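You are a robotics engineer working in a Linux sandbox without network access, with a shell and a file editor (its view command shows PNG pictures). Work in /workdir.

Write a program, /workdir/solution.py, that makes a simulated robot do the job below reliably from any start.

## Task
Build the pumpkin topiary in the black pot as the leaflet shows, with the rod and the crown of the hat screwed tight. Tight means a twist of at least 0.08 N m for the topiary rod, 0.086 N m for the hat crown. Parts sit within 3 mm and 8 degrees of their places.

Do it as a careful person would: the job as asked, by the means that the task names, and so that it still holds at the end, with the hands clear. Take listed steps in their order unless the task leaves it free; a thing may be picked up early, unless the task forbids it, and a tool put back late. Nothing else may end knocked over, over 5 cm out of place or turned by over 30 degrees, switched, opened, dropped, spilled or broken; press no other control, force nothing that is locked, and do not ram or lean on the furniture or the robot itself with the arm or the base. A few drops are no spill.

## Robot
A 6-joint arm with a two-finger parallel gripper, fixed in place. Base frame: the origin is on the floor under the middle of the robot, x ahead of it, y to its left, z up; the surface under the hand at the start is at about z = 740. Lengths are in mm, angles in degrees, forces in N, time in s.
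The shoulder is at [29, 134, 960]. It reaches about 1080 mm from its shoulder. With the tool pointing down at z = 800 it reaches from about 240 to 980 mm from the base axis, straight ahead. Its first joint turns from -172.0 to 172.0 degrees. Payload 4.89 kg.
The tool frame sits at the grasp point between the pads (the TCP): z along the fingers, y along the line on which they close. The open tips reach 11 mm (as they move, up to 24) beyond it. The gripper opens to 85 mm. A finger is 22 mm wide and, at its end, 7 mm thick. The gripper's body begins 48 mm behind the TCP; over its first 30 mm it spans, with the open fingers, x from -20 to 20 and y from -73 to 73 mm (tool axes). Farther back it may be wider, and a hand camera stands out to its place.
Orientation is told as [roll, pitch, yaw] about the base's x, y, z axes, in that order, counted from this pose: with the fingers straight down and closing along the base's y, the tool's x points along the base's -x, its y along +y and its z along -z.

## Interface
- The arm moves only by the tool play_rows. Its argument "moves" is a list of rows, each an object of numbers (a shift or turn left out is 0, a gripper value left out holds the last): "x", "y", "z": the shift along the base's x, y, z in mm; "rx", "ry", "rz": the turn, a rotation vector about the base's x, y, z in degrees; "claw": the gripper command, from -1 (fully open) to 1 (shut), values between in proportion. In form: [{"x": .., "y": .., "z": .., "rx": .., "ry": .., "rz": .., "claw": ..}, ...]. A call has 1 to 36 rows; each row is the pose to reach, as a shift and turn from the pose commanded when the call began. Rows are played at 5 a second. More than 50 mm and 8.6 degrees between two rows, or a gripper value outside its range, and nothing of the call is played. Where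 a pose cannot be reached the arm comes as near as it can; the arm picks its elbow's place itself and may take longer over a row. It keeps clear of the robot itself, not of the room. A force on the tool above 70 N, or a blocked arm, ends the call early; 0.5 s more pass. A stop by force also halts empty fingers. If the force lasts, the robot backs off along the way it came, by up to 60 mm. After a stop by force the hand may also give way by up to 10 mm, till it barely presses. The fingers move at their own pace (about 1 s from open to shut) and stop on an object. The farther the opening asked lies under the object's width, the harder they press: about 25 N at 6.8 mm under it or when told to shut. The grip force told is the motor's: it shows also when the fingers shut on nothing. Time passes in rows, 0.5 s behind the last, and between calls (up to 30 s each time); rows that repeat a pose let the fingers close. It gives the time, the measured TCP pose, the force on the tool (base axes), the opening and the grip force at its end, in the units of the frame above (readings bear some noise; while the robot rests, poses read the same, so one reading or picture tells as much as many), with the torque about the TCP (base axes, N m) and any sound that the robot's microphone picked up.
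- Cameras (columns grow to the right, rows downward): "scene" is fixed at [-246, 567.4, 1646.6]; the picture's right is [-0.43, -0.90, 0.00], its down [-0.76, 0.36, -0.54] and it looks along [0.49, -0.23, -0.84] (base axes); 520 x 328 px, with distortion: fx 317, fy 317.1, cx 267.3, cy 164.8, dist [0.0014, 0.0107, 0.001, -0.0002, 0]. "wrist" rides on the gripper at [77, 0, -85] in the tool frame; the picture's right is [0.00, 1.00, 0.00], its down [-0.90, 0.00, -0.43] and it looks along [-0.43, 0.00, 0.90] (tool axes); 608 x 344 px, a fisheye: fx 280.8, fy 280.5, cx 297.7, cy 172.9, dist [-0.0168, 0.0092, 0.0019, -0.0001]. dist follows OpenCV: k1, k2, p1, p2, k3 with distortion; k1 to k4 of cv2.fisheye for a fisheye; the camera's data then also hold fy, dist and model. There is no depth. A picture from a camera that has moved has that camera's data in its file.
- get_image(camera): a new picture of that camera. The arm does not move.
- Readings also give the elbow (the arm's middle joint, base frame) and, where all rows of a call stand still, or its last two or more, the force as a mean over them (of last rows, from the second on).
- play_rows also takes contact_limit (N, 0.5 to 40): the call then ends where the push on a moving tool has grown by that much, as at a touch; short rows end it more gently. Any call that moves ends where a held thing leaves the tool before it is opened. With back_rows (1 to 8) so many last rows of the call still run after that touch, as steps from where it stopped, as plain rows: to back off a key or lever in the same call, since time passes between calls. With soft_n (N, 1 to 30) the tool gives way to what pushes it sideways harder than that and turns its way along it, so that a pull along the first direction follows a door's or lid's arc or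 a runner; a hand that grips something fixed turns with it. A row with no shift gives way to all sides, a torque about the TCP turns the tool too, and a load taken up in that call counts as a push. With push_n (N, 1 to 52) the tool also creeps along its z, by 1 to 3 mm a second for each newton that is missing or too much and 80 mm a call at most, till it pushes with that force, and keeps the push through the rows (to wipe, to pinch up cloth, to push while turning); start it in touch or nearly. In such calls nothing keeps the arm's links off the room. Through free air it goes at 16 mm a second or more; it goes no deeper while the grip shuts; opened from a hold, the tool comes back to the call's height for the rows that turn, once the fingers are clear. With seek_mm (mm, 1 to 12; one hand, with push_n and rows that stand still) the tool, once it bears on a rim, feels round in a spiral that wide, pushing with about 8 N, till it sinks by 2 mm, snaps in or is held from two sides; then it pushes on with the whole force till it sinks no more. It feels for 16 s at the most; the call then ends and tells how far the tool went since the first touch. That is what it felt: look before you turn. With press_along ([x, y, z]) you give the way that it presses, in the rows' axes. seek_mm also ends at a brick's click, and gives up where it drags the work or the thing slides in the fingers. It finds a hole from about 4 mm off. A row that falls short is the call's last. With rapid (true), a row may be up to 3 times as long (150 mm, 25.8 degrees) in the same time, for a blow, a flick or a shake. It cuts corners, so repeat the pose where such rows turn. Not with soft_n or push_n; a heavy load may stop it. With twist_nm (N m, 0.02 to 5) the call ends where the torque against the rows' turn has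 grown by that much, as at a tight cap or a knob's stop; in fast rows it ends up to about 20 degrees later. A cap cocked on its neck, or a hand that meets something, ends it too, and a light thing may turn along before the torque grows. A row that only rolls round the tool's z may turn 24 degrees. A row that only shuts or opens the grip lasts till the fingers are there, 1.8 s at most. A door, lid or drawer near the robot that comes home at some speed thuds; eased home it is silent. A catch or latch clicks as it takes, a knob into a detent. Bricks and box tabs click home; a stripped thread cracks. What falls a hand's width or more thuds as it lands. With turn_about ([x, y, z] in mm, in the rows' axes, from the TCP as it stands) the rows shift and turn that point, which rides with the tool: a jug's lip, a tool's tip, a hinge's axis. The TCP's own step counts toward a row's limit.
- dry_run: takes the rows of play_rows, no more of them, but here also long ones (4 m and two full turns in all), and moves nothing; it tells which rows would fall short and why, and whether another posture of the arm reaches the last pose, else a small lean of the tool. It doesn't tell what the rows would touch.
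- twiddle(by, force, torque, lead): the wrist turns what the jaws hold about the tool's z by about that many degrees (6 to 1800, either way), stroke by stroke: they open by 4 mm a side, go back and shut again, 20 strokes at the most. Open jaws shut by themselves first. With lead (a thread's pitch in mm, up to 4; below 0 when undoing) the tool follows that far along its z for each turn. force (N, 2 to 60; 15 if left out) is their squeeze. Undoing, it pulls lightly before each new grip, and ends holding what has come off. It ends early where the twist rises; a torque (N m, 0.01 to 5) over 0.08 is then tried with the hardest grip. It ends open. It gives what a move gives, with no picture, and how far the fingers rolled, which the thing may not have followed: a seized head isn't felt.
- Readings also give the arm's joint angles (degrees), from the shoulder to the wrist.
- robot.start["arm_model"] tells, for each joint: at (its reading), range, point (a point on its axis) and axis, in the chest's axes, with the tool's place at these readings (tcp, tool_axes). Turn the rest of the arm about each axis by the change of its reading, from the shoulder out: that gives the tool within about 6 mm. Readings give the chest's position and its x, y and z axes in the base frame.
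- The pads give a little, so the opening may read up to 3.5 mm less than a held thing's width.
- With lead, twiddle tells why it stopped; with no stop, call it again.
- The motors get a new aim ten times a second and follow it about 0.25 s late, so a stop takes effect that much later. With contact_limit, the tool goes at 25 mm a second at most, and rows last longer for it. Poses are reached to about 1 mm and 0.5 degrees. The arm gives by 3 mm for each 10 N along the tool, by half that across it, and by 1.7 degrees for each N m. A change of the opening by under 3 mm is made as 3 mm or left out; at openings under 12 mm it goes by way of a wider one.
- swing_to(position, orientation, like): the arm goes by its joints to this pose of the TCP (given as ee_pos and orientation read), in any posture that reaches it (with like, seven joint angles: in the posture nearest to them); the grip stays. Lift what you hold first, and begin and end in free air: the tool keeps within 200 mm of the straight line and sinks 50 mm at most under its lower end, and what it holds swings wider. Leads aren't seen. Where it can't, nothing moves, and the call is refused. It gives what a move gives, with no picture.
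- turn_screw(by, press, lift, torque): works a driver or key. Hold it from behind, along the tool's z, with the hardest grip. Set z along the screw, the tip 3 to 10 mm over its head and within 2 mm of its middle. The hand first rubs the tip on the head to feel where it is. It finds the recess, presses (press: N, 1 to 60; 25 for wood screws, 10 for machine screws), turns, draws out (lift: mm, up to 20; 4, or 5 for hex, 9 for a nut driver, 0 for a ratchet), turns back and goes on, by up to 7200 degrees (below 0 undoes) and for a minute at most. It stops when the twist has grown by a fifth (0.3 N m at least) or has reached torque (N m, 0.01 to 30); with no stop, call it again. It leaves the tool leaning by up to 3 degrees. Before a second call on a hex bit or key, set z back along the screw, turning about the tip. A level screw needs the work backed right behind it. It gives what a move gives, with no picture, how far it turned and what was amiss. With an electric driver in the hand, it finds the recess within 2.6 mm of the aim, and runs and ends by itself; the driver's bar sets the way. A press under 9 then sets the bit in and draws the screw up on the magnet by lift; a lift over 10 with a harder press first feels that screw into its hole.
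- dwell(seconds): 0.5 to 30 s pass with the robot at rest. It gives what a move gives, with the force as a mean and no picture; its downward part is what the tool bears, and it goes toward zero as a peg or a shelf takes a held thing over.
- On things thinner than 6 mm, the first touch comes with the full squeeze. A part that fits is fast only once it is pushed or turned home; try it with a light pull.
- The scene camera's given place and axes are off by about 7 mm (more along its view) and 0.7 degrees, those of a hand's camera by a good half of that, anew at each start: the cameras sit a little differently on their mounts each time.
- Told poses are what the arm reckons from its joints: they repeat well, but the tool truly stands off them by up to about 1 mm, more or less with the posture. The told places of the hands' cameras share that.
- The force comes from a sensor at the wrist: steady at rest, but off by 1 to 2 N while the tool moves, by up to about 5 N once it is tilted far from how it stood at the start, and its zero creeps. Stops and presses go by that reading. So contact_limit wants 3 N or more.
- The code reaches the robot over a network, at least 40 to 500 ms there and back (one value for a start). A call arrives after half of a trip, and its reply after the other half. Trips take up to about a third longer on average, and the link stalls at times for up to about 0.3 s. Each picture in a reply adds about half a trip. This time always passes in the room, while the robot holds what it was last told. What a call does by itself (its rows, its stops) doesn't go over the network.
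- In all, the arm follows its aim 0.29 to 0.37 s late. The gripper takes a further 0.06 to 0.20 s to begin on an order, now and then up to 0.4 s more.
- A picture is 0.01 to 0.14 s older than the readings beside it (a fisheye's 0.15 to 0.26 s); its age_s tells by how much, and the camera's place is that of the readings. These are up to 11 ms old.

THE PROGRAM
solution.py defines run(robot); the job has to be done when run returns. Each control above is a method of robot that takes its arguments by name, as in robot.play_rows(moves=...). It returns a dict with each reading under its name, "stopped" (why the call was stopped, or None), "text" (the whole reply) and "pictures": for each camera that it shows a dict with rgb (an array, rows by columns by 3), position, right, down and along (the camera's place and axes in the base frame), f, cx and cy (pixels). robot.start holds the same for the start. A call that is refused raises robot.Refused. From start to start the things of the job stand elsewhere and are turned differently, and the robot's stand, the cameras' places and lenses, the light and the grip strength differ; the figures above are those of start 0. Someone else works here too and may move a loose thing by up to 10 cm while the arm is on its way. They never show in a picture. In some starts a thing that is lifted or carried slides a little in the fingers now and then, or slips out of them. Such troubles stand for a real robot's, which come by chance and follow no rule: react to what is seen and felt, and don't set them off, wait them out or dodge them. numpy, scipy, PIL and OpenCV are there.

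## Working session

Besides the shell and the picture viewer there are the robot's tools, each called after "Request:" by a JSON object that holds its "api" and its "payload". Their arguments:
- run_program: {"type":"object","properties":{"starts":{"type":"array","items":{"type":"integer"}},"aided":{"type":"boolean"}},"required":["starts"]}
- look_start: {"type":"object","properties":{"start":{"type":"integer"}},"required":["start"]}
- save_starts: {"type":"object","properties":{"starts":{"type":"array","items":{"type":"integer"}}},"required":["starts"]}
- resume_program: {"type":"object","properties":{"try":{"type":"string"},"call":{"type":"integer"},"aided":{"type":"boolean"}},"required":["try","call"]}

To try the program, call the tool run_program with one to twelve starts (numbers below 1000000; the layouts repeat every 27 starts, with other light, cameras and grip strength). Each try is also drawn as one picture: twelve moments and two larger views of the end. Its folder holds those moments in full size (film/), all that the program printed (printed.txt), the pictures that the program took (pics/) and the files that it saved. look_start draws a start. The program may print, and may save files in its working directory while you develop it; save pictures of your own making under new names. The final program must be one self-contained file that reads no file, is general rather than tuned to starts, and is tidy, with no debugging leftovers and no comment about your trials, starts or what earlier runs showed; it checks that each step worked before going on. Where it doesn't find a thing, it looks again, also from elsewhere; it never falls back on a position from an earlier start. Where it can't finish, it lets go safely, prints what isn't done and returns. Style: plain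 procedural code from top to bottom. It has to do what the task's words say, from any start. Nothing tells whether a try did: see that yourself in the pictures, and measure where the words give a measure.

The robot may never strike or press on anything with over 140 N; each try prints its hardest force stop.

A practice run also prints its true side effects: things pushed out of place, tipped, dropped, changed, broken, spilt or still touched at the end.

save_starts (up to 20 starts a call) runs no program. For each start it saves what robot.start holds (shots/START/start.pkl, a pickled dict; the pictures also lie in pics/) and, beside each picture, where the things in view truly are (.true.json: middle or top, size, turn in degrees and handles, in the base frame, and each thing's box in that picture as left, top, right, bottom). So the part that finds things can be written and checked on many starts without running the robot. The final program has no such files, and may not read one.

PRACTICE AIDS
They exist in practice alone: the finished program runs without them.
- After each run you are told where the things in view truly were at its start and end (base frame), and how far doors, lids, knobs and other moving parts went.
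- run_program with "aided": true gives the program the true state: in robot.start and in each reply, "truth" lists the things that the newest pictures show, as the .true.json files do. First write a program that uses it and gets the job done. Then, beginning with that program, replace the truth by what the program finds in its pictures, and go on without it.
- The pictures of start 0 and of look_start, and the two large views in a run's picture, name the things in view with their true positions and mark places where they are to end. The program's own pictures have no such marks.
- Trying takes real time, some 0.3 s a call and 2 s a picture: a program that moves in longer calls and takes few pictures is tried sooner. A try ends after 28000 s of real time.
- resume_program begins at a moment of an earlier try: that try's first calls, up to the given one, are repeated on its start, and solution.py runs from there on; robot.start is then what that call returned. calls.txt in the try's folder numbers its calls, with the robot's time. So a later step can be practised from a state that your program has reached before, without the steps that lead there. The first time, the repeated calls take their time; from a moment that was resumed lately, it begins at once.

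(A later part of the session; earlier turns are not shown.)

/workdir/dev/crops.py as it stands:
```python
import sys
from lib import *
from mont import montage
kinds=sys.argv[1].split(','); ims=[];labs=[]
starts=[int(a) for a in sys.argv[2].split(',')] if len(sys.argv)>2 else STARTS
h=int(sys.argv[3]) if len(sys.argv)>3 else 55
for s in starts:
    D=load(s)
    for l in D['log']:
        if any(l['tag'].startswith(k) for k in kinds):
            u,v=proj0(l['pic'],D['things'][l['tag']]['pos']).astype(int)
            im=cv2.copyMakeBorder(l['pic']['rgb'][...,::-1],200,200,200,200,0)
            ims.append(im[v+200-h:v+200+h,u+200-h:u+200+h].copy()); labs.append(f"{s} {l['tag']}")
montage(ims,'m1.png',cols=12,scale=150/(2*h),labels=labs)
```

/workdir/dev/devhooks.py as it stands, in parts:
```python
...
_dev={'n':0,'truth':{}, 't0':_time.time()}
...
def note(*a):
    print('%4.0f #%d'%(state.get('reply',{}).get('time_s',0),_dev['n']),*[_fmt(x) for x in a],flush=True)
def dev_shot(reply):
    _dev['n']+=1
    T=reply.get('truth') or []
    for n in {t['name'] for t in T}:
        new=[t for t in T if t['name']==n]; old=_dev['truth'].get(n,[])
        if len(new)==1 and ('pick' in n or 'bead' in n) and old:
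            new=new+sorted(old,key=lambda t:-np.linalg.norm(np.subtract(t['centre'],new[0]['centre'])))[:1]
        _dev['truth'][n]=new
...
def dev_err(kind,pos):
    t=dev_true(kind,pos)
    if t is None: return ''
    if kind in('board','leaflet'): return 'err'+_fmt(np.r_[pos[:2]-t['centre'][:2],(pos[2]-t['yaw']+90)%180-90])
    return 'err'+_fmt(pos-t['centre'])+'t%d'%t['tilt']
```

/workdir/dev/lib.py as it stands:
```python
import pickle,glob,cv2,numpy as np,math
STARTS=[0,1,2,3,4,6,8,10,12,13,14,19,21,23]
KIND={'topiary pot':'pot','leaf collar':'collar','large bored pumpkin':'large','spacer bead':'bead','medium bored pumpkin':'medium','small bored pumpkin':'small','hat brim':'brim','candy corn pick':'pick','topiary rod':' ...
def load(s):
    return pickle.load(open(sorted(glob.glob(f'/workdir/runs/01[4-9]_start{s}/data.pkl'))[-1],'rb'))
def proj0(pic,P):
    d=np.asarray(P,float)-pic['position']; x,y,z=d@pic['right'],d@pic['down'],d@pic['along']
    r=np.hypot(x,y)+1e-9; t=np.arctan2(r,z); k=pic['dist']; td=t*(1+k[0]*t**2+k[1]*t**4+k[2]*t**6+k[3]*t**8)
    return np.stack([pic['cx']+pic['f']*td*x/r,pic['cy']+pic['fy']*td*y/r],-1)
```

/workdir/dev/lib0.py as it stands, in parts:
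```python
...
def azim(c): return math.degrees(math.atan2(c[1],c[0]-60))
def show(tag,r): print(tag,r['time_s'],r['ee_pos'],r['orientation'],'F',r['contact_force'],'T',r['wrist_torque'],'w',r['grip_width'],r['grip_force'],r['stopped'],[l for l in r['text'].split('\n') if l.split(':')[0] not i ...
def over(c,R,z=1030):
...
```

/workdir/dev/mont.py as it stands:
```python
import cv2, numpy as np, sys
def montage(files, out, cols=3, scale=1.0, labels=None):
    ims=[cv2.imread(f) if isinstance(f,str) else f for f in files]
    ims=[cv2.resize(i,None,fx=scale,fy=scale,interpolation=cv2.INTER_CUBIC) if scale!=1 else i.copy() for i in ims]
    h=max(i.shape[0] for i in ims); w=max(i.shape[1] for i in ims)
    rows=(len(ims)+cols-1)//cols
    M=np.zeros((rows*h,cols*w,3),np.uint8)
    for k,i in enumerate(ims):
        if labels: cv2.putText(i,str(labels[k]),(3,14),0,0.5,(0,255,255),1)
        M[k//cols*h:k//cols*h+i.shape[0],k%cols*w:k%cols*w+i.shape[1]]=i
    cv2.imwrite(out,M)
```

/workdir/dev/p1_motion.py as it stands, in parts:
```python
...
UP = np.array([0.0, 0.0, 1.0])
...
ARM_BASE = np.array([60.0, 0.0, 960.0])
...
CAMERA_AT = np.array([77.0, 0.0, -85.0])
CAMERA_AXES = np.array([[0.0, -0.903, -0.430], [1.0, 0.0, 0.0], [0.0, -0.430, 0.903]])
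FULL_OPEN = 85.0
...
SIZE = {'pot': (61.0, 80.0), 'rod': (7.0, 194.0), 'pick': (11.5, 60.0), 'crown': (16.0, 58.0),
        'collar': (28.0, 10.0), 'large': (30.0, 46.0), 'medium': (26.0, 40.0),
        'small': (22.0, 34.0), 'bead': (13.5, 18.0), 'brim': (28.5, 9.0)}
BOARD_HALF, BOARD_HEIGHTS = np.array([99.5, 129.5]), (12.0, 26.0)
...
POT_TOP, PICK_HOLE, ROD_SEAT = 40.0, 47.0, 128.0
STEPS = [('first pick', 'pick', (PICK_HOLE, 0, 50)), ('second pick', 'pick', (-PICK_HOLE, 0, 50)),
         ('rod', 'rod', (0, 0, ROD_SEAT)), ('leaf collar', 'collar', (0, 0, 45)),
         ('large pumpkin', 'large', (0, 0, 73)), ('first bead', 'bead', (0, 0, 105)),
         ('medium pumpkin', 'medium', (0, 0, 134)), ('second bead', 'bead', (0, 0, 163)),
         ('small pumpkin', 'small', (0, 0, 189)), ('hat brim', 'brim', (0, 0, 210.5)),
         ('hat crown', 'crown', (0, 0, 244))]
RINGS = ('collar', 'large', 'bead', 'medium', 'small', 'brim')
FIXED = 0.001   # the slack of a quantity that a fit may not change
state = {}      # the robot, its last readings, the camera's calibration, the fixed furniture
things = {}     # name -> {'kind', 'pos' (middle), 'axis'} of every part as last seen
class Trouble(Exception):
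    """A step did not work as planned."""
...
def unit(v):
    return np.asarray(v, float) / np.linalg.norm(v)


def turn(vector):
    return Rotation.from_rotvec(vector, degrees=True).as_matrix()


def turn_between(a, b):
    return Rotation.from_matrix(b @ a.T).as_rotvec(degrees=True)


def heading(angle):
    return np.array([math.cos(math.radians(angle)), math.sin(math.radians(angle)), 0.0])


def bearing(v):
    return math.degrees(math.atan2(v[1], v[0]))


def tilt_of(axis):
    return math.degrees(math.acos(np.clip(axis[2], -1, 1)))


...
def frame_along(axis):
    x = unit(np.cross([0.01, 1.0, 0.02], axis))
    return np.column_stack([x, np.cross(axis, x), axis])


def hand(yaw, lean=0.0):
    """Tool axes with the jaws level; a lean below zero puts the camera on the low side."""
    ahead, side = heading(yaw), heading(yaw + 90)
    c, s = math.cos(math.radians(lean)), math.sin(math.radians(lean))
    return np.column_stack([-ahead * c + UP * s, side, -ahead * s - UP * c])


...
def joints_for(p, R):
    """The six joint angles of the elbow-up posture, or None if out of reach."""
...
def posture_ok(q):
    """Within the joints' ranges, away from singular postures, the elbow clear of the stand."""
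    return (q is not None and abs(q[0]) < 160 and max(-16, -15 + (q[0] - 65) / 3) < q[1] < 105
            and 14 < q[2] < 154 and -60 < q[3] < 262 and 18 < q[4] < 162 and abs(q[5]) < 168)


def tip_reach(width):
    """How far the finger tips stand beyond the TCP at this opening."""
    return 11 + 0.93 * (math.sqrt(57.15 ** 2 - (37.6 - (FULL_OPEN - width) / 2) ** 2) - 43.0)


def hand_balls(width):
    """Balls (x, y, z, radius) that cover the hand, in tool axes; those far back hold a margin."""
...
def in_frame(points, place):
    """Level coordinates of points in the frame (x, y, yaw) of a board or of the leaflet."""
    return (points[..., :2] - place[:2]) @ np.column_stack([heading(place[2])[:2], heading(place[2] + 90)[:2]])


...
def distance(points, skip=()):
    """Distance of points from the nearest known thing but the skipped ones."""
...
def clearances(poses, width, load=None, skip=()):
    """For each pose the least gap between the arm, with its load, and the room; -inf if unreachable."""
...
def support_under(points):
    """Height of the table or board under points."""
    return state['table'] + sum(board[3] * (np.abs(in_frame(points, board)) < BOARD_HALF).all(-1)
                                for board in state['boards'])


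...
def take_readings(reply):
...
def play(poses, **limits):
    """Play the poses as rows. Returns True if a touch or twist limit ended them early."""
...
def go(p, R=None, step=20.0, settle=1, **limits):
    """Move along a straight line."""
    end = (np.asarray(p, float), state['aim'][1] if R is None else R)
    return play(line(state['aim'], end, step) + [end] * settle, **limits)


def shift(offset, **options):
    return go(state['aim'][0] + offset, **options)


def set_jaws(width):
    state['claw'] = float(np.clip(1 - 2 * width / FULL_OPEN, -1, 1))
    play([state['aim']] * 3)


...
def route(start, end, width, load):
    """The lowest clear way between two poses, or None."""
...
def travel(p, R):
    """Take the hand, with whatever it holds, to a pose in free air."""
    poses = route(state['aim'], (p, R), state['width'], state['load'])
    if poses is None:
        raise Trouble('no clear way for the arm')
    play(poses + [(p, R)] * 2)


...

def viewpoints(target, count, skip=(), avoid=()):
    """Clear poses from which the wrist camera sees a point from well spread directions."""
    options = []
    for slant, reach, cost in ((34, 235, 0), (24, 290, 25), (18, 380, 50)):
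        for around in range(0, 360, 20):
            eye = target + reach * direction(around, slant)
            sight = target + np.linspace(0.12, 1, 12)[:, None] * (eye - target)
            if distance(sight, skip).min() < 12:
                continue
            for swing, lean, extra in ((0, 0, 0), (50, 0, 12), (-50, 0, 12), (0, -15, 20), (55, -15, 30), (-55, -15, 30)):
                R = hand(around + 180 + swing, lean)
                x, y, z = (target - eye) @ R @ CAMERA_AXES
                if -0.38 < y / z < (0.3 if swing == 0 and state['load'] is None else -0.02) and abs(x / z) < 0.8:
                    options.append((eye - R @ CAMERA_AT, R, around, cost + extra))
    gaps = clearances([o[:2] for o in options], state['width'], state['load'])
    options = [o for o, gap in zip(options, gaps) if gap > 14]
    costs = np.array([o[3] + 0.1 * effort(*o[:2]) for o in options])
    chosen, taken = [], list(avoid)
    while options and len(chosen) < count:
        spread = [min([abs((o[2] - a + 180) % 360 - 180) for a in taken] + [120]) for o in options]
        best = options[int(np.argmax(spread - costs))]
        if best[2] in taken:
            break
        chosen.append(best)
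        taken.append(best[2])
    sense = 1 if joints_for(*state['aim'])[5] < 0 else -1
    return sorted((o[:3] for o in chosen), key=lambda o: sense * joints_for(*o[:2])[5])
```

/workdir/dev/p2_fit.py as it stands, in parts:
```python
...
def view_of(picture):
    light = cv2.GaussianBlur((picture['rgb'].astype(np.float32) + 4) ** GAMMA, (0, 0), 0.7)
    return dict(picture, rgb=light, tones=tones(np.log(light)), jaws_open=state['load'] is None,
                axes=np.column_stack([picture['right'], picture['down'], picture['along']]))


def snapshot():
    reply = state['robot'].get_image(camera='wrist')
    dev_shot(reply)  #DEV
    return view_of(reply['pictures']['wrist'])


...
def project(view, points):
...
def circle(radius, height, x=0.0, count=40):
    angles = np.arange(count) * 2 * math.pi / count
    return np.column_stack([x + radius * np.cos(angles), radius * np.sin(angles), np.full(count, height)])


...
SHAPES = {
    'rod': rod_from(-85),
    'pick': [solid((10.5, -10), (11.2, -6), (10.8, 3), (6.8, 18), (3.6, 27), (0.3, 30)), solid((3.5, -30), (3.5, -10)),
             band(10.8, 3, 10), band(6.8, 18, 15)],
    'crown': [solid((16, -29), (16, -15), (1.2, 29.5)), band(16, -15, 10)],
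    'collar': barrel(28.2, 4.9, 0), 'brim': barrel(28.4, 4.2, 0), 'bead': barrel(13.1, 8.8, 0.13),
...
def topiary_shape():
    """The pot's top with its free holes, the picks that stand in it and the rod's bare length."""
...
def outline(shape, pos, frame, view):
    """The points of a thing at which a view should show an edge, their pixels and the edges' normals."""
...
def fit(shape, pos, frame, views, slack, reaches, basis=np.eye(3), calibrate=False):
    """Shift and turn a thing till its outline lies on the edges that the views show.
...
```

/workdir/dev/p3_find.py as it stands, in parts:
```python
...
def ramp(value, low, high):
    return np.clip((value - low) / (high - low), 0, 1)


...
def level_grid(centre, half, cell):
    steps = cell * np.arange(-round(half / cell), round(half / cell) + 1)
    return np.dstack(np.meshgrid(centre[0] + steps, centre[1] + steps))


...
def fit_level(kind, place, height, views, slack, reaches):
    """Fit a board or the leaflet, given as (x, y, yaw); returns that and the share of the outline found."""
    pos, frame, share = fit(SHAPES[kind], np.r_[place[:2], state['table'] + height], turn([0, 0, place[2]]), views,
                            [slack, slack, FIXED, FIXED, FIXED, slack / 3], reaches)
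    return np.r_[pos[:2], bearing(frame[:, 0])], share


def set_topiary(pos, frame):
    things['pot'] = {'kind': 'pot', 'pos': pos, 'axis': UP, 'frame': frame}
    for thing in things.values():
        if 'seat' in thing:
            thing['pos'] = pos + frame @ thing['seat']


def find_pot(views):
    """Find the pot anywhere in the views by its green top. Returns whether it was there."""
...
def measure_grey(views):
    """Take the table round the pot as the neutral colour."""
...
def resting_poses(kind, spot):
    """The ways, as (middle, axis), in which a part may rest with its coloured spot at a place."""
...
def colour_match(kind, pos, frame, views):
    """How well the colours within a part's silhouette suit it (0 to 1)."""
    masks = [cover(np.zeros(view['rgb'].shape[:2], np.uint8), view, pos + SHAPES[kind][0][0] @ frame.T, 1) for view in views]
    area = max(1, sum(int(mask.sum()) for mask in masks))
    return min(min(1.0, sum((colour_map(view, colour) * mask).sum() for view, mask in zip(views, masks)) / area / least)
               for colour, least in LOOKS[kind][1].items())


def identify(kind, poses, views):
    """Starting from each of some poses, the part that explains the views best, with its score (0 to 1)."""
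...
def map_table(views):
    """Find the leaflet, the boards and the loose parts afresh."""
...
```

```bash
cd /workdir; python3 -c "
import pickle,glob,json,numpy as np
print({tuple(pickle.load(open(f,'rb'))['arm_model']['point'][0]) for f in glob.glob('shots/*/start.pkl')})"
cat > dev/p4_look.py <<'EOF'


# ---------------------------------------------------------------- looking round

def overlook(azimuth, lean, radius=600):
    """A picture of the table from high above."""
    travel(np.r_[ARM_BASE[:2], state['table'] + 360] + radius * heading(azimuth), hand(azimuth, lean))
    return snapshot()


def views_from(poses):
    """Pictures from those of the poses that the arm can get to."""
    views = []
    for p, R in poses:
        if route(state['aim'], (p, R), state['width'], state['load']):
            travel(p, R)
            views.append(snapshot())
    return views


def on_topiary():
    return ['pot'] + [name for name, thing in things.items() if 'seat' in thing]


def search_pot():
    """Look along the table, from where the hand is, till the pot is found."""
    start = bearing(state['p'] - ARM_BASE)
    for offset in (0, 35, -35, 70, -70):
        if abs(start + offset) < 140 and find_pot([overlook(start + offset, 18)]):
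            return
    raise Trouble('the pot is nowhere to be seen')


def calibrate(views, height_slack):
    """Correct the camera's mount, and the table's height, on the pot's top. Returns the share of it found."""
    pos, frame, share = fit(topiary_shape(), things['pot']['pos'], things['pot']['frame'], views,
                            [20, 20, height_slack, FIXED, FIXED, 20], (10, 8, 6, 4, 3, 2, 2), calibrate=True)
    note('calibrate %.2f' % share, state['mount'][0], '%.4f' % state['mount'][2], pos, dev_err('pot', pos))  #DEV
    state['table'] = pos[2] - POT_TOP
    set_topiary(pos, frame)
    return share


def survey(wanted=None):
    """Map the whole table, and look farther afield if the wanted part is not among what is found."""
    if 'pot' not in things:
        search_pot()
    middle = bearing(things['pot']['pos'] - ARM_BASE)
    sweep = middle + np.linspace(-50, 50, 5) * (1 if bearing(state['p'] - ARM_BASE) < middle else -1)
    views = [overlook(azimuth, 18) for azimuth in sweep] + [overlook(azimuth, -6) for azimuth in sweep[::-1]]
    if not (find_pot(views) or find_pot(views[5:])):
        raise Trouble('the pot is nowhere to be seen')
    measure_grey(views)
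    if not state['calibrated']:
        calibrate(views, FIXED)
    map_table(views)
    if wanted and wanted not in things:
        sweep = [azimuth for azimuth in middle + np.linspace(-75, 75, 7) if abs(azimuth) < 145]
        views += [overlook(azimuth, 0, 760) for azimuth in sweep] + [overlook(azimuth, 30, 560) for azimuth in sweep[::-1]]
        map_table(views)
    state['survey'] = views


def calibrate_closely():
    """Calibrate the camera on close views of the pot, from all round and at several slants."""
    top = things['pot']['pos'] + POT_TOP * UP
    azimuth = bearing(top - ARM_BASE)
    slanted = [hand(azimuth + 90, -30), hand(azimuth, 40), hand(azimuth - 90, -30)]
    views = views_from(viewpoints(top, 4, ['pot']) + [(top - R @ (CAMERA_AT + 190 * CAMERA_AXES[:, 2]), R) for R in slanted])
    before = state['mount'], state['table']
    if not find_pot(views) or calibrate(views, FIXED) < 0.55:
        state['mount'], state['table'] = before
        raise Trouble('the pot is not where it was')
    unmoved = np.linalg.norm(things['pot']['pos'] + POT_TOP * UP - top) < 8
    calibrate(views + state['survey'] * int(unmoved), 1.5)
    state['calibrated'] = True
    map_table(state['survey'] + views)


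def measure_topiary():
    """Measure from all round where the topiary stands, following it if it was moved. Returns the views."""
    for _ in range(3):
        pot = things['pot']
        target = pot['pos'] + (160 if 'seat' in things.get('rod', {}) else POT_TOP) * UP
        views = views_from(viewpoints(target, 3, on_topiary()))
        pos, frame, share = fit(topiary_shape(), pot['pos'], pot['frame'], views,
                                [5, 5, FIXED, FIXED, FIXED, 5], (8, 5, 3, 2, 2))
        note('topiary %.2f' % share, len(views), pos - pot['pos'], dev_err('pot', pos))  #DEV
        if share > 0.4 and len(views) > 1:
            set_topiary(pos, frame)
            return views
        if not (views and find_pot(views)):
            search_pot()
    raise Trouble('the pot cannot be made out')


def is_seated(kind, seat, views):
    """Whether the views show a part of this kind in its seat."""
    place = things['pot']['pos'] + things['pot']['frame'] @ seat
    pos, frame, share = fit(SHAPES[kind], place, np.eye(3), views, [1, 1, 3, 2, 2, FIXED], (5, 3, 2, 2))
    match = colour_match(kind, pos, frame, views)
    note('seated', kind, '%.2f %.2f' % (share, match), pos - place, tilt_of(frame[:, 2]), dev_err(kind, pos))  #DEV
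    return share * match > 0.2 and np.linalg.norm(pos - place) < 3


def settle(thing, views):
    """Refine a part's pose; one that stands flat on its support is made to do so exactly."""
    kind, pos, frame = thing['kind'], thing['pos'], frame_along(thing['axis'])
    pos, frame, _ = fit(SHAPES[kind], pos, frame, views, [3, 3, 3, 5, 5, 5], (3, 2, 2))
    flat = support_under(pos) + SIZE[kind][1] / 2 - {'pick': 20, 'rod': 22}.get(kind, 0)
    if tilt_of(frame[:, 2]) < 6 and abs(pos[2] - flat) < 2.5:
        pos, frame, _ = fit(SHAPES[kind], np.r_[pos[:2], flat], np.eye(3), views, [3, 3] + [FIXED] * 4, (3, 2, 2))
    thing.update(pos=pos, axis=frame[:, 2])


def locate(name):
    """Measure a loose part, and the board near it, from close by. Returns the views."""
    if name not in things:
        raise Trouble('the %s is nowhere to be seen' % name)
    old = things[name]
    kind = old['kind']
    views = views_from(viewpoints(old['pos'] + (50 * old['axis'] if kind == 'rod' else 0), 4, [name]))
    thing, score = identify(kind, [(old['pos'], old['axis'])] + resting_poses(kind, old['pos']), views)
    if score < 0.25:
        note('locate', name, score)  #DEV
        raise Trouble('the %s is not where it was' % name)
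    for board in state['boards']:
        if (np.abs(in_frame(thing['pos'], board)) < BOARD_HALF + 70).all():
            place, share = fit_level('board', board[:3], board[3], views, 2, (4, 3, 2, 2))
            if share > 0.3:
                board[:3] = place
    settle(thing, views)
    note('locate', name, len(views), score, tilt_of(thing['axis']), dev_err(kind, thing['pos']))  #DEV
    things[name] = thing
    return views
EOF
cat > dev/p5_task.py <<'EOF'


# ---------------------------------------------------------------- planning grasps

# How parts are held: their width between the pads, and the stretch of their axis along which the pads touch.
HOLDS = {'rod': (14.0, 50, 66), 'crown': (32.0, -28, -16), 'pick': (22.6, -7, 1), 'collar': (56.0, -5, 5),
         'brim': (56.7, -4.5, 4.5), 'large': (59.8, -3, 3), 'medium': (52.0, -3, 3), 'small': (43.5, -3, 3),
         'bead': (27.0, -3, 3)}
SCREWED = ('rod', 'crown')
HOVER = 70.0


def grips(kind, lean):
    """The ways to hold a part with its axis at a lean to the tool's, and how well the pads cover it (0 to 1)."""
    width, low, high = HOLDS[kind]
    axis, tip, found = hand(0, lean).T @ UP, tip_reach(width), []
    for side in (0,) if lean == 0 else (-8, -6, -3, 0, 3, 6, 8):
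        for depth in (1, 2.5, 4, 5.5, 7, 9, 11, 13):
            pos = np.array([side, 0, tip - depth]) - (low + high) / 2 * axis
            touch = pos + np.linspace(low, high, 9)[:, None] * axis
            quality = ramp(np.minimum(11 - np.abs(touch[:, 0]), tip - touch[:, 2]), 0, 8).mean()
            if quality > 0.2:
                found.append(({'kind': kind, 'pos': pos, 'axis': axis, 'lean': lean}, quality))
    return found


def finger_gaps(positions, R, width, skip):
    """For each of some places of the TCP, how near the fingers' ends come to anything."""
    balls = hand_balls(width)
    tips = balls[balls[:, 3] == 0, :3] @ R.T
    return distance(positions[:, None] + tips, skip).min(1)


def way_in(kind):
    """How far above its seat a part meets the hole or the rod's end, and how far above its seat it may be let go."""
    if kind in RINGS:
        stacked = sum(SIZE[t['kind']][1] for t in things.values() if 'seat' in t and t['kind'] in RINGS)
        return ROD_SEAT + SIZE['rod'][1] / 2 - POT_TOP - stacked, 3.0
    return {'pick': (20.0, 6.0), 'rod': (9.0, 0.0), 'crown': (8.0, 2.5)}[kind]


def placings(load, place, rise, drop):
    """The tool poses, best first, that set a held part upright at a place, coming down from a rise above it."""
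    width, found = HOLDS[load['kind']][0], []
    support = [name for name in on_topiary() if things[name]['kind'] not in ('rod', 'pick') or load['kind'] == 'crown']
    for yaw in range(0, 360, 10):
        R = hand(yaw, load['lean'])
        p = place - R @ load['pos']
        path = [(p + height * UP, R) for height in np.linspace(drop, rise + 30, 8)]
        gap = min(clearances(path, opening, skip=support).min() for opening in (width, width + 10))
        if gap > 1.5 and clearances(path, width).min() > 0:
            q = joints_for(p, R)
            found.append((min(gap, 9) - abs(q[4] - 90) / 15 - max(0, abs(q[3] - 95) - 60) / 15, p, R))
    return [option[1:] for option in sorted(found, key=lambda option: -option[0])]


def grasps(name):
    """The clear ways, best first, to take a part: the tool's pose, the opening and the part's pose in the hand."""
    thing = things[name]
    kind, found = thing['kind'], []
    width = HOLDS[kind][0]
    ends = [thing['axis'], -thing['axis']] if kind in RINGS else [thing['axis']]
    for lean in range(-64, 65, 4):
        options = grips(kind, lean)
        offsets, qualities = np.array([load['pos'] for load, _ in options]), np.array([quality for _, quality in options])
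        for axis, around in itertools.product(ends, range(0, 360, 12)):
            level = unit(np.cross(UP, axis) + [1e-6, 0, 0])
            across = turn(around * axis) @ level
            R = np.column_stack([np.cross(across, axis), across, axis]) @ hand(0, lean)
            slant = tilt_of(-R[:, 2])
            positions = thing['pos'] - offsets @ R.T
            if slant > 62 or abs(across[2]) > 0.5 or not posture_ok(joints_for(positions[0], R)):
                continue
            shut = finger_gaps(positions, R, width, [name])
            for spare, penalty in ((14, 0), (7, 0.3)):
                gaps = np.minimum(shut, finger_gaps(positions, R, width + spare, [name]))
                scores = np.where(gaps > 0.8, qualities + 0.1 * np.minimum(gaps, 3), -9) - penalty
                best = np.argmax(scores)
                if scores[best] > -5:
                    found.append((scores[best] - (slant / 90) ** 2 - (lean / 130) ** 2 - 0.5 * abs(across[2]),
                                  positions[best], R, width + spare, options[best][0]))
    for _, p, R, opening, load in sorted(found, key=lambda option: -option[0]):
        path = [(p + height * UP, R) for height in np.linspace(10, HOVER, 5)]
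        if (clearances([(p, R)] + path, opening, skip=[name]).min() > 0.8
                and clearances(path, opening, skip=[name]).min() > 2.5 and clearances(path[-1:], FULL_OPEN)[0] > 3):
            yield p, R, opening, load


def plan_grasp(name, seat):
    """A grasp that lets a part go straight to its seat, else any grasp; and which of the two it is."""
    kind, fallback, fits = things[name]['kind'], None, {}
    place = things['pot']['pos'] + things['pot']['frame'] @ seat
    thing = things[name]
    for p, R, opening, load in grasps(name):
        key = load['lean']
        if key not in fits:
            del things[name]
            fits[key] = (key == 0 or kind not in SCREWED) and bool(placings(load, place, *way_in(kind)))
            things[name] = thing
        if (fits[key] or fallback is None) and route(state['aim'], (p + HOVER * UP, R), FULL_OPEN, None):
            if fits[key]:
                return (p, R, opening, load), True
            fallback = p, R, opening, load
    if fallback is None:
        raise Trouble('the fingers cannot get at the %s' % name)
    return fallback, False


# ---------------------------------------------------------------- taking and putting down

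def holds_part():
    return state['load'] is not None and state['reply']['grip_force'] > 5 and abs(state['width'] - HOLDS[state['load']['kind']][0]) < 4


def in_hand():
    """Look at the held part; returns the view."""
    view, load = snapshot(), state['load']
    pos = state['p'] + state['R'] @ load['pos']
    seen, frame, share = fit(SHAPES[load['kind']], pos, frame_along(state['R'] @ load['axis']), [view],
                             [3, 1, 3, 1, 4, 1], (12, 8, 5, 3, 2), basis=state['R'])
    note('in hand %.2f' % share, state['R'].T @ (seen - pos), turn_between(frame_along(state['R'] @ load['axis']), frame) @ state['R'],  #DEV
         'w%.1f' % state['width'], dev_err(load['kind'], pos))  #DEV
    return view


def take(name, grasp, views):
    """Check from above that the part is still there, grasp it and lift it."""
    p, R, opening, load = grasp
    thing, kind = things[name], load['kind']
    travel(p + HOVER * UP, R)
    view = snapshot()
    pos, frame, share = fit(SHAPES[kind], thing['pos'], frame_along(thing['axis']), [view], [2, 2, 2, 1, 1, 1], (5, 3, 2))
    match = colour_match(kind, pos, frame, [view])
    note('hover %.2f %.2f' % (share, match), pos - thing['pos'], 'lean', load['lean'], 'slant %.0f' % tilt_of(-R[:, 2]), load['pos'], opening)  #DEV
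    if share * match < 0.15 or np.linalg.norm(pos - thing['pos']) > 3.5:
        raise Trouble('the %s is not where it was' % name)
    set_jaws(opening)
    if go(p, R, step=5, settle=2, contact_limit=7) and np.linalg.norm(state['p'] - p) > 3:
        raise Trouble('the fingers met something beside the %s' % name)
    set_jaws(0)
    state['load'] = dict(load, pos=state['R'].T @ (thing['pos'] - state['p']) * [1, 0, 1], name=name, taken=state['aim'])
    note('grip', state['width'], state['reply']['grip_force'], state['R'].T @ (thing['pos'] - state['p']) - load['pos'], state['reply']['contact_force'])  #DEV
    if not holds_part():
        state['load'] = None
        raise Trouble('the fingers missed the %s' % name)
    del things[name]
    shift(30 * UP, step=6, settle=0)
    shift(20 * UP)
    in_hand()


def let_go(rise):
    """Open the fingers a little and draw them straight up."""
    set_jaws(min(state['width'] + 10, FULL_OPEN))
    state['load'] = None
    shift(15 * UP, step=6, settle=0)
    shift(rise * UP)
    set_jaws(FULL_OPEN)


def carry_to(options, rise):
    """Carry the held part to a rise above the first of some tool poses to which there is a way."""
    for p, R in options:
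        if route(state['aim'], (p + rise * UP, R), state['width'], state['load']):
            travel(p + rise * UP, R)
            return p, R
    raise Trouble('no clear way with the %s' % state['load']['name'])


def free_spots():
    """Level places between the pot and the boards' middles with the most room round them, best first."""
    corners = np.array([things['pot']['pos'][:2]] + [board[:2] + corner @ np.array([heading(board[2]), heading(board[2] + 90)])[:, :2]
                       for board in state['boards'] for corner in (BOARD_HALF - 30) * [[1, 1], [1, -1], [-1, 1], [-1, -1]]])
    hull = cv2.convexHull(corners.astype(np.float32))
    grid = [xy for xy in level_grid(things['pot']['pos'], 500, 15).reshape(-1, 2) if cv2.pointPolygonTest(hull, tuple(xy), False) > 0]
    spots_found = []
    for xy in grid:
        floor = np.r_[xy, support_under(xy)]
        if (support_under(floor + circle(45, 0, count=12)) == floor[2]).all() and 420 < np.linalg.norm(xy - ARM_BASE[:2]) < 760:
            room = min([np.linalg.norm(t['pos'][:2] - xy) - max(SIZE[t['kind']][0], 30) for t in things.values()])
            spots_found.append((min(room, 130) - np.linalg.norm(xy - state['p'][:2]) / 20, floor))
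    return [floor for _, floor in sorted(spots_found, key=lambda spot: -spot[0])]


def set_aside():
    """Put the held part down where there is room, so that it can be taken anew."""
    load = state['load']
    kind, name = load['kind'], load['name']
    for floor in free_spots()[:12]:
        if kind == 'pick':
            axis = load['taken'][1] @ load['axis']
            swings = [turn([0, 0, bearing(ARM_BASE - floor) + offset - bearing(axis)]) for offset in (0, 40, -40, 80, -80)]
            options = [(floor + 11 * UP - swing @ load['taken'][1] @ load['pos'], swing @ load['taken'][1]) for swing in swings]
        else:
            options = placings(load, floor + SIZE[kind][1] / 2 * UP, 30, 3)
        if any(route(state['aim'], (p + 30 * UP, R), state['width'], load) for p, R in options):
            p, R = carry_to(options, 30)
            go(p - 3 * UP, step=4, contact_limit=4)
            lying = {'kind': kind, 'pos': state['p'] + state['R'] @ load['pos'], 'axis': state['R'] @ load['axis']}
            let_go(50)
            things[name] = lying
            return
    raise Trouble('no room to put the %s down' % name)


# ---------------------------------------------------------------- putting parts on

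# How deep a part gets before it touches, against how far it is off the middle; and the depth at which it is in.
ENTRY = {'ring': ([0, 3.8, 4.3, 9], [17.3, 12.4, 0, 0], 24.0), 'pick': ([0, 2.9, 9], [4.6, 0, 0], 9.0)}


def feel_in(entry, p, R):
    """Feel a held part into its hole, or onto the rod, from a tool pose at which the two should just meet.

    Each touch tells by its depth how far off the middle it was; the next try goes to the likeliest middle.
    """
    misses, depths, through = ENTRY[entry]
    grid, sags = level_grid((0, 0), 8, 0.25), np.arange(-8, 8.1, 0.25)
    belief = (1 + (grid ** 2).sum(2) / 4)[..., None] ** -2.0 * (1 + sags ** 2 / 3) ** -1.5
    for _ in range(14):
        chance = cv2.GaussianBlur(belief.sum(2), (0, 0), 2.5)
        aim = p + np.r_[grid[np.unravel_index(np.argmax(chance), chance.shape)], 0]
        go(aim + 6 * UP, R, step=8, settle=2)
        if not go(aim - through * UP, step=2.5, settle=0, contact_limit=4):
            note('in at', state['p'] - p)  #DEV
            return
        note('touch', aim - p, state['p'] - p, state['reply']['contact_force'])  #DEV
        miss = np.linalg.norm(grid - (state['p'] - p)[:2], axis=2)[..., None]
        error = (p - state['p'])[2] - np.interp(miss, misses, depths) - sags
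        belief *= (0.03 + ramp(miss, 0.5, 1.4)) * (0.03 + np.exp(-(error / 0.8) ** 2))
        go(np.r_[state['aim'][0][:2], p[2] + 6], step=8, settle=0)
    raise Trouble('the %s does not find its way in' % state['load']['name'])


def slide_home(height, drop):
    """Lower the held part till the TCP is at a height, giving way to the side where it jams."""
    for _ in range(8):
        go(np.r_[state['aim'][0][:2], height - 2.5], step=5, settle=0, contact_limit=7)
        note('slid to %.1f' % (state['p'][2] - height), state['reply']['contact_force'])  #DEV
        if state['p'][2] < height + drop + 2:
            return
        pressed = np.array(state['reply']['contact_force'])
        shift(3 * UP)
        side = (pressed - state['reply']['contact_force']) * [1, 1, 0]
        shift(side / max(np.linalg.norm(side), 1.0) + UP)
    raise Trouble('the %s jams on its way down' % state['load']['name'])


def start_thread(p, R):
    """Press the held part lightly onto its thread and turn it till a light pull no longer lifts it."""
    for offset in [np.zeros(3)] + [3 * heading(angle) for angle in range(0, 360, 72)]:
        travel(p + offset + 12 * UP, R)
        go(p + offset - 8 * UP, step=2, contact_limit=4)
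        note('thread touch', state['p'] - p)  #DEV
        for _ in range(2):
            here, axes = state['aim']
            play([(here, turn([0, 0, -15 * i]) @ axes) for i in range(1, 11)], push_n=6)
        note('turned', state['p'] - p, state['reply']['contact_force'])  #DEV
        if shift(8 * UP, step=1.5, contact_limit=4):
            note('holds', state['p'] - p, state['reply']['contact_force'])  #DEV
            return
    raise Trouble('the thread of the %s does not take' % state['load']['name'])


def screw_tight(name):
    """Turn a part whose thread has taken till it is tight, and draw the hand away."""
    state['load'] = None
    for _ in range(6):
        reply = take_readings(state['robot'].twiddle(by=1800, force=25, torque=0.12, lead=1.25))
        note('twiddle', state['p'], reply['stopped'], reply['fingers rolled'], reply['wrist_torque'])  #DEV
        if reply['stopped']:
            break
    state['claw'] = 1 - 2 * state['width'] / FULL_OPEN
    shift(75 * UP, step=10)
    set_jaws(FULL_OPEN)
    if 'rose to the torque' not in (reply['stopped'] or ''):
        raise Trouble('the %s did not get tight' % name)
    things[name]['tight'] = True


def put_on(seat):
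    """Carry the held part to the topiary and bring it to its seat."""
    load = state['load']
    kind, name = load['kind'], load['name']
    rise, drop = way_in(kind)
    for _ in range(3):
        pot = things['pot']
        options = placings(load, pot['pos'] + pot['frame'] @ seat, rise, drop)
        if kind in SCREWED:
            options = [(p, R) for p, R in options if joints_for(p, R)[5] < -135]
        p, R = carry_to(options, rise + 20)
        pos, _, share = fit(topiary_shape(), pot['pos'], pot['frame'], [in_hand()], [2, 2, FIXED, FIXED, FIXED, 2], (6, 4, 2))
        note('over pot %.2f' % share, pos - pot['pos'], joints_for(p, R))  #DEV
        if share > 0.2 and np.linalg.norm(pos - pot['pos']) < 3:
            break
        measure_topiary()
        if np.linalg.norm(things['pot']['pos'] - pot['pos']) < 2:
            carry_to([(p, R)], rise + 20)
            break
    if kind in SCREWED:
        start_thread(p + rise * UP, R)
        things[name] = {'kind': kind, 'pos': pot['pos'] + pot['frame'] @ seat, 'axis': UP, 'seat': np.array(seat, float)}
        screw_tight(name)
    else:
        feel_in('pick' if kind == 'pick' else 'ring', p + rise * UP, R)
        slide_home(p[2], drop)
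        let_go(rise + 30)


# ---------------------------------------------------------------- the job

def recover():
    """Draw the hand straight up, and put down whatever it still holds."""
    take_readings(state['robot'].dwell(seconds=1))
    if not holds_part():
        state['load'] = None
        set_jaws(min(max(state['width'], FULL_OPEN * (1 - state['claw']) / 2) + 10, FULL_OPEN))
    p, R = state['aim']
    for height in state['table'] + np.array([330, 290, 220, 150]):
        if height > p[2] and posture_ok(joints_for(np.r_[p[:2], height], R)):
            go(np.r_[p[:2], height], step=10)
            break
    if state['load'] is not None:
        p, R = carry_to([state['load']['taken']], 40)
        go(p, step=4, contact_limit=5)
        let_go(50)
    set_jaws(FULL_OPEN)


def do_step(name, kind, seat):
    """One attempt to bring a part to its seat. Returns whether it is seen there."""
    views = locate(name)
    grasp, direct = plan_grasp(name, seat)
    take(name, grasp, views)
    if not direct:
        set_aside()
        return False
    put_on(seat)
    if not is_seated(kind, seat, measure_topiary()):
        raise Trouble('the %s is not in its seat' % name)
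    things.setdefault(name, {'kind': kind, 'axis': UP, 'seat': np.array(seat, float)})
    set_topiary(things['pot']['pos'], things['pot']['frame'])
    return True


def run(robot):
    things.clear()
    state.update(robot=robot, claw=-1.0, load=None, table=740.0, boards=[], leaflet=None, calibrated=False,
                 mount=(np.zeros(3), np.eye(3), 1.0), grey=np.array([0.0, 0.08, 4.9]))
    take_readings(robot.start)
    go(np.r_[state['p'][:2], state['table'] + 360])
    steps, troubles, mapped = list(STEPS), 0, False
    while steps and troubles < 4:
        try:
            if not mapped:
                survey(steps[0][0])
                if not state['calibrated']:
                    calibrate_closely()
                mapped = True
            if do_step(*steps[0]):
                note('DONE', steps[0][0])  #DEV
                steps.pop(0)
        except (Trouble, robot.Refused) as trouble:
            note('TROUBLE', str(trouble))  #DEV
            troubles, mapped = troubles + 1, False
            recover()
    print('Not done: ' + ', '.join(name for name, _, _ in steps) if steps else 'The topiary is built.')
EOF
python3 - <<'EOF'
import re
p='/workdir/dev/p1_motion.py'; s=open(p).read()
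s=s.replace("return sorted((o[:3] for o in chosen), key=lambda o: sense * joints_for(*o[:2])[5])","return sorted((o[:2] for o in chosen), key=lambda pose: sense * joints_for(*pose)[5])")
s=s.replace("def viewpoints(target, count, skip=(), avoid=()):","def viewpoints(target, count, skip):").replace("chosen, taken = [], list(avoid)","chosen, taken = [], []")
open(p,'w').write(s)
EOF
cat > dev/build.py <<'EOF'
import sys
parts=['p1_motion.py','p2_fit.py','p3_find.py','p4_look.py','p5_task.py']
text=''.join(open('/workdir/dev/'+p).read() for p in parts)
if len(sys.argv)>1 and sys.argv[1]=='final':
    text=''.join(l for l in text.splitlines(True) if not l.rstrip().endswith('#DEV'))
else:
    text+=open('/workdir/dev/devhooks.py').read()
compile(text,'solution.py','exec')
open('/workdir/solution.py','w').write(text)
print(len(text.splitlines()),'lines')
EOF
python3 dev/build.py
cat > dev/env.py <<'EOF'
import sys,os,time,json
sys.path.insert(0,'/workdir/dev')
from lib import *
for part in ('p1_motion.py','p2_fit.py','p3_find.py','p4_look.py','p5_task.py','devhooks.py'):
    exec(compile(open('/workdir/dev/'+part).read(),part,'exec'))
from mont import montage
np.set_printoptions(precision=2,suppress=True,linewidth=200)
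def fresh():
    things.clear(); state.clear(); _dev['truth']={}
    state.update(claw=-1.0, load=None, table=740.0, boards=[], leaflet=None, calibrated=False, mount=(np.zeros(3), np.eye(3), 1.0), grey=np.array([0.0, 0.08, 4.9]),width=85.0)
def draw(shape,pos,frame,view,h=55,sc=3,centre=None):
    u,v=project(view,pos if centre is None else centre).round().astype(int)
    im=cv2.copyMakeBorder(np.clip((view['rgb']**(1/2.2)-4)*1.4,0,255).astype(np.uint8)[...,::-1],400,400,400,400,0)[v+400-h:v+400+h,u+400-h:u+400+h]
    im=cv2.resize(im,None,fx=sc,fy=sc,interpolation=cv2.INTER_CUBIC)
    for x,y in outline(shape,pos,frame,view)[1]:
        cv2.circle(im,(int(round(((x-u+h+0.5)*sc-0.5))),int(round(((y-v+h+0.5)*sc-0.5)))),0,(255,255,0),-1)
    return im
EOF
cat > dev/t1.py <<'EOF'
from env import *
for s in [int(a) for a in sys.argv[1].split(',')]:
    fresh(); D=load(s); print('== start',s); t0=time.time()
    L=[l for l in D['log'] if l['tag'] in('survey','leaf')]
    for l in L: dev_shot(l)
    V=[view_of(l['pic']) for l in L]
    find_pot(V); measure_grey(V); calibrate(V,FIXED); map_table(V); print('%.0fs'%(time.time()-t0))
    state['aim']=(L[2]['p'],L[2]['R']); state['p']=L[2]['p']
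    for name,kind,seat in STEPS:
        t0=time.time()
        try:
            settle(things[name],[view_of(l['pic']) for l in D['log'] if l['tag'].startswith(kind) and np.linalg.norm(D['things'][l['tag']]['pos']-things[name]['pos'])<10])
            (p,R,op,ld),direct=plan_grasp(name,seat)
            n=len(placings(ld,things['pot']['pos']+things['pot']['frame']@seat,*way_in(kind)))
            print('  ',name,'tilt %.0f'%tilt_of(things[name]['axis']),direct,'lean',ld['lean'],'slant %.0f'%tilt_of(-R[:,2]),ld['pos'],op,n,'%.1fs'%(time.time()-t0))
        except Exception as e: print('  ',name,repr(e))
        things[name]={'kind':kind,'axis':UP,'seat':np.array(seat,float)}; set_topiary(things['pot']['pos'],things['pot']['frame'])
EOF
cd dev; python3 t1.py 0
```

```text
{(60.0, 0.0, 0.0)}
1352 lines
== start 0
   0 #5 find_pot 0.88 0.48 [354.6 412.5 780.0]
   0 #5 calibrate 0.85 [-0.6 -1.4 -1.0] 0.9971 [354.3 409.5 780.0] err[-1.7 -2.5 -0.0]t0
   0 #5 leaflet 1.69 0.51 [536.5 614.4 -47.7] err[0.5 -2.6 0.3]
   0 #5 board 0.82 0.77 [521.6 165.7 135.3 26.0] err[-3.4 -1.3 0.3]
   0 #5 board 0.76 0.65 [141.2 549.5 134.9 12.0] err[0.2 -2.5 -0.1]
   0 #5 large (0.83 0.16) (err[0.7 -3.4 0.8]t0)
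   0 #5 small (0.83) (err[-2.9 -2.8 -0.5]t0)
   0 #5 collar (0.80) (err[-0.2 -4.5 -0.3]t16)
   0 #5 brim (0.71 0.00 0.00) (err[1.1 -4.6 -0.7]t20)
   0 #5 crown (0.80 0.00 0.00) (err[-2.4 -1.6 -0.1]t0)
   0 #5 pick (0.46) (err[-4.4 -2.3 0.2]t104)
   0 #5 bead (0.54 0.53) (err[1.8 -4.2 2.6]t0 err[-0.4 -2.4 1.8]t180)
   0 #5 medium (0.61 0.41 0.00) (err[0.5 -3.6 -0.3]t0)
   0 #5 rod (0.80 0.44 0.00) (err[-3.3 -2.7 -2.1]t0)
5s
   first pick Trouble('the fingers cannot get at the first pick')
   second pick KeyError('second pick')
   rod tilt 0 True lean 0 slant 0 [ 0.    0.   69.12] 28.0 33 3.1s
   leaf collar tilt 19 False lean -24 slant 5 [ 3.    0.   10.62] 70.0 0 8.8s
   large pumpkin tilt 2 True lean -36 slant 35 [0.  0.  7.8] 73.8 14 6.2s
   first bead tilt 2 True lean 28 slant 26 [-3.    0.   16.55] 41.0 34 5.4s
   medium pumpkin tilt 1 True lean -24 slant 23 [ 3.   0.  11.4] 66.0 33 5.0s
   second bead tilt 0 True lean -24 slant 24 [ 6.    0.   18.05] 41.0 33 4.9s
   small pumpkin tilt 1 True lean 0 slant 1 [ 0.   0.  12.8] 57.5 33 2.8s
   hat brim tilt 20 True lean -20 slant 0 [ 3.    0.   13.98] 70.7 33 2.5s
   hat crown tilt 0 True lean 0 slant 0 [ 0.    0.   -2.85] 46.0 33 2.5s
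```

```bash
cd /workdir/dev; python3 crops.py pick,collar 0,1,2,3 90; cat > t2.py <<'EOF'
from env import *
fresh(); D=load(0)
things['pot']={'kind':'pot','pos':np.array([356,412,780.]),'axis':UP,'frame':turn([0,0,-150])}
for name,kind,seat in STEPS:
    out=[]
    for lean in range(-64,65,4):
        g=sorted(grips(kind,lean),key=lambda x:-x[1])
        n=0
        for ld,q in g[::6]:
            n=len(placings(ld,things['pot']['pos']+things['pot']['frame']@seat,*way_in(kind)))
            if n: break
        if n: out.append('%d:%d'%(lean,n))
    print(name,*out)
    things[name]={'kind':kind,'axis':UP,'seat':np.array(seat,float)}; set_topiary(things['pot']['pos'],things['pot']['frame'])
EOF
python3 t2.py
```

```text
first pick -64:23 -60:23 -56:23 -52:26 -48:27 -44:29 -40:30 -36:33 -32:33 -28:33 -24:33 -20:33 -16:33 -12:33 -8:33 -4:33 0:33 4:33 8:33 12:33 16:33 20:33 24:33 28:34 32:35 36:35 40:35 44:31 48:30 52:30 56:29 60:29 64:29
second pick -64:16 -60:18 -56:24 -52:27 -48:31 -44:32 -40:32 -36:32 -32:33 -28:33 -24:33 -20:33 -16:33 -12:33 -8:33 -4:33 0:33 4:34 8:34 12:34 16:34 20:34 24:34 28:34 32:34 36:34 40:34 44:34 48:34 52:29 56:26 60:25 64:25
rod -64:29 -60:29 -56:30 -52:31 -48:31 -44:31 -40:32 -36:32 -32:33 -28:33 -24:33 -20:33 -16:33 -12:33 -8:33 -4:33 0:33 4:33 8:33 12:34 16:34 20:34 24:34 28:34 32:34 36:34 40:34 44:34 48:34 52:33 56:33 60:33 64:33
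leaf collar -64:1 -60:1 -56:1 -52:3 -48:3 -44:6 -40:6 52:4 56:1
large pumpkin -64:5 -60:5 -56:5 -52:9 -48:9 -44:13 -40:14 -36:14 -32:11 48:8 52:11 56:7 60:7 64:7
first bead -64:29 -60:29 -56:30 -52:31 -48:31 -44:31 -40:32 -36:32 -32:33 20:34 24:34 28:34 32:34 36:34 40:34 44:34 48:34 52:33 56:33 60:33 64:33
medium pumpkin -64:29 -60:29 -56:30 -52:31 -48:31 -44:31 -40:32 -36:32 -32:33 -28:33 -24:33 -20:33 -16:33 16:34 20:34 24:34 28:34 32:34 36:34 40:34 44:34 48:34 52:33 56:33 60:33 64:33
second bead -64:29 -60:29 -56:30 -52:31 -48:31 -44:31 -40:32 -36:32 -32:33 -28:33 -24:33 -20:33 -16:33 -12:33 -8:33 -4:33 4:33 8:33 12:34 16:34 20:34 24:34 28:34 32:34 36:34 40:34 44:34 48:34 52:33 56:33 60:33 64:33
small pumpkin -64:29 -60:29 -56:30 -52:31 -48:31 -44:31 -40:32 -36:32 -32:33 -28:33 -24:33 -20:33 -16:33 -12:33 -8:33 -4:33 0:33 4:33 8:33 12:34 16:34 20:34 24:34 28:34 32:34 36:34 40:34 44:34 48:34 52:33 56:33 60:33 64:33
hat brim -64:29 -60:29 -56:30 -52:31 -48:31 -44:31 -40:32 -36:32 -32:33 -28:33 -24:33 -20:33 -16:33 -12:33 -8:33 -4:33 0:33 4:33 8:33 12:34 16:34 20:34 24:34 28:34 32:34 36:34 40:34 44:34 48:34 52:33 56:33 60:33 64:33
hat crown -64:29 -60:29 -56:30 -52:31 -48:31 -44:31 -40:32 -36:32 -32:33 -28:33 -24:33 -20:33 -16:33 -12:33 -8:33 -4:33 0:33 4:33 8:33 12:33 16:34 20:34 24:34 28:34 32:34 36:34 40:34 44:34 48:34 52:33 56:33 60:33 64:33
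```

View /workdir/dev/m1.png

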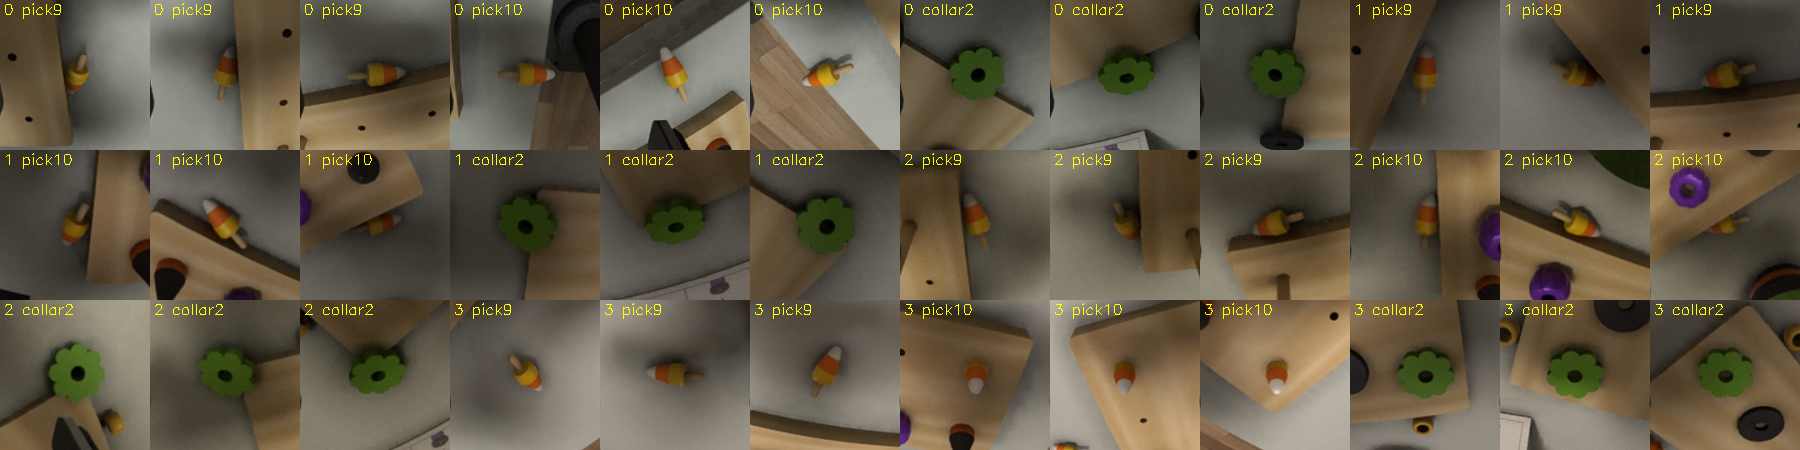

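```bash
cd /workdir/dev; cat > t3.py <<'EOF'
from env import *
for s in range(27):
    T=[]
    for f in glob.glob(f'/workdir/shots/{s}/pics/*.true.json'): T+=json.load(open(f))['things']
    B=[t for t in T if 'fittings' in t['name']]
    if not B: print(s,'no board'); continue
    b=np.r_[B[0]['centre'][:2],B[0]['yaw']]
    out=set()
    for t in T:
        if 'candy' in t['name']:
            d=np.abs(in_frame(np.array(t['centre']),b))-BOARD_HALF
            out.add('(%d: %.0f %.0f z%.0f)'%(t['tilt'],d[0],d[1],t['centre'][2]))
    print(s,*out,end=' | ')
EOF
python3 t3.py
```

```text
0 (104: 13 -98 z751) (104: -65 72 z751) | 1 (104: 21 -122 z751) (104: 15 -66 z751) | 2 no board
3 no board
4 no board
5 (104: 17 -127 z751) (104: 43 -25 z751) | 6 (104: 25 -102 z751) (0: -46 -50 z776) | 7 (104: 38 -122 z751) (104: -41 61 z752) | 8 (104: 72 -128 z751) (0: -45 -50 z776) | 9 no board
10 no board
11 no board
12 no board
13 (104: -18 72 z751) (104: 21 -96 z751) | 14 no board
15 (0: -46 -128 z776) (0: -46 -50 z776) | 16 (104: 60 -124 z751) (104: -31 79 z752) | 17 no board
18 no board
19 (104: 62 -24 z751) (104: 15 -111 z751) | 20 (0: -45 -50 z776) (104: 16 -79 z751) | 21 (104: 24 -91 z751) (104: -17 52 z751) | 22 (0: -46 -50 z776) (0: -45 -129 z776) | 23 no board
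24 (104: 22 -45 z751) (104: -45 68 z752) | 25 no board
26 (0: -46 -50 z776) (0: -45 -129 z776) | 
```

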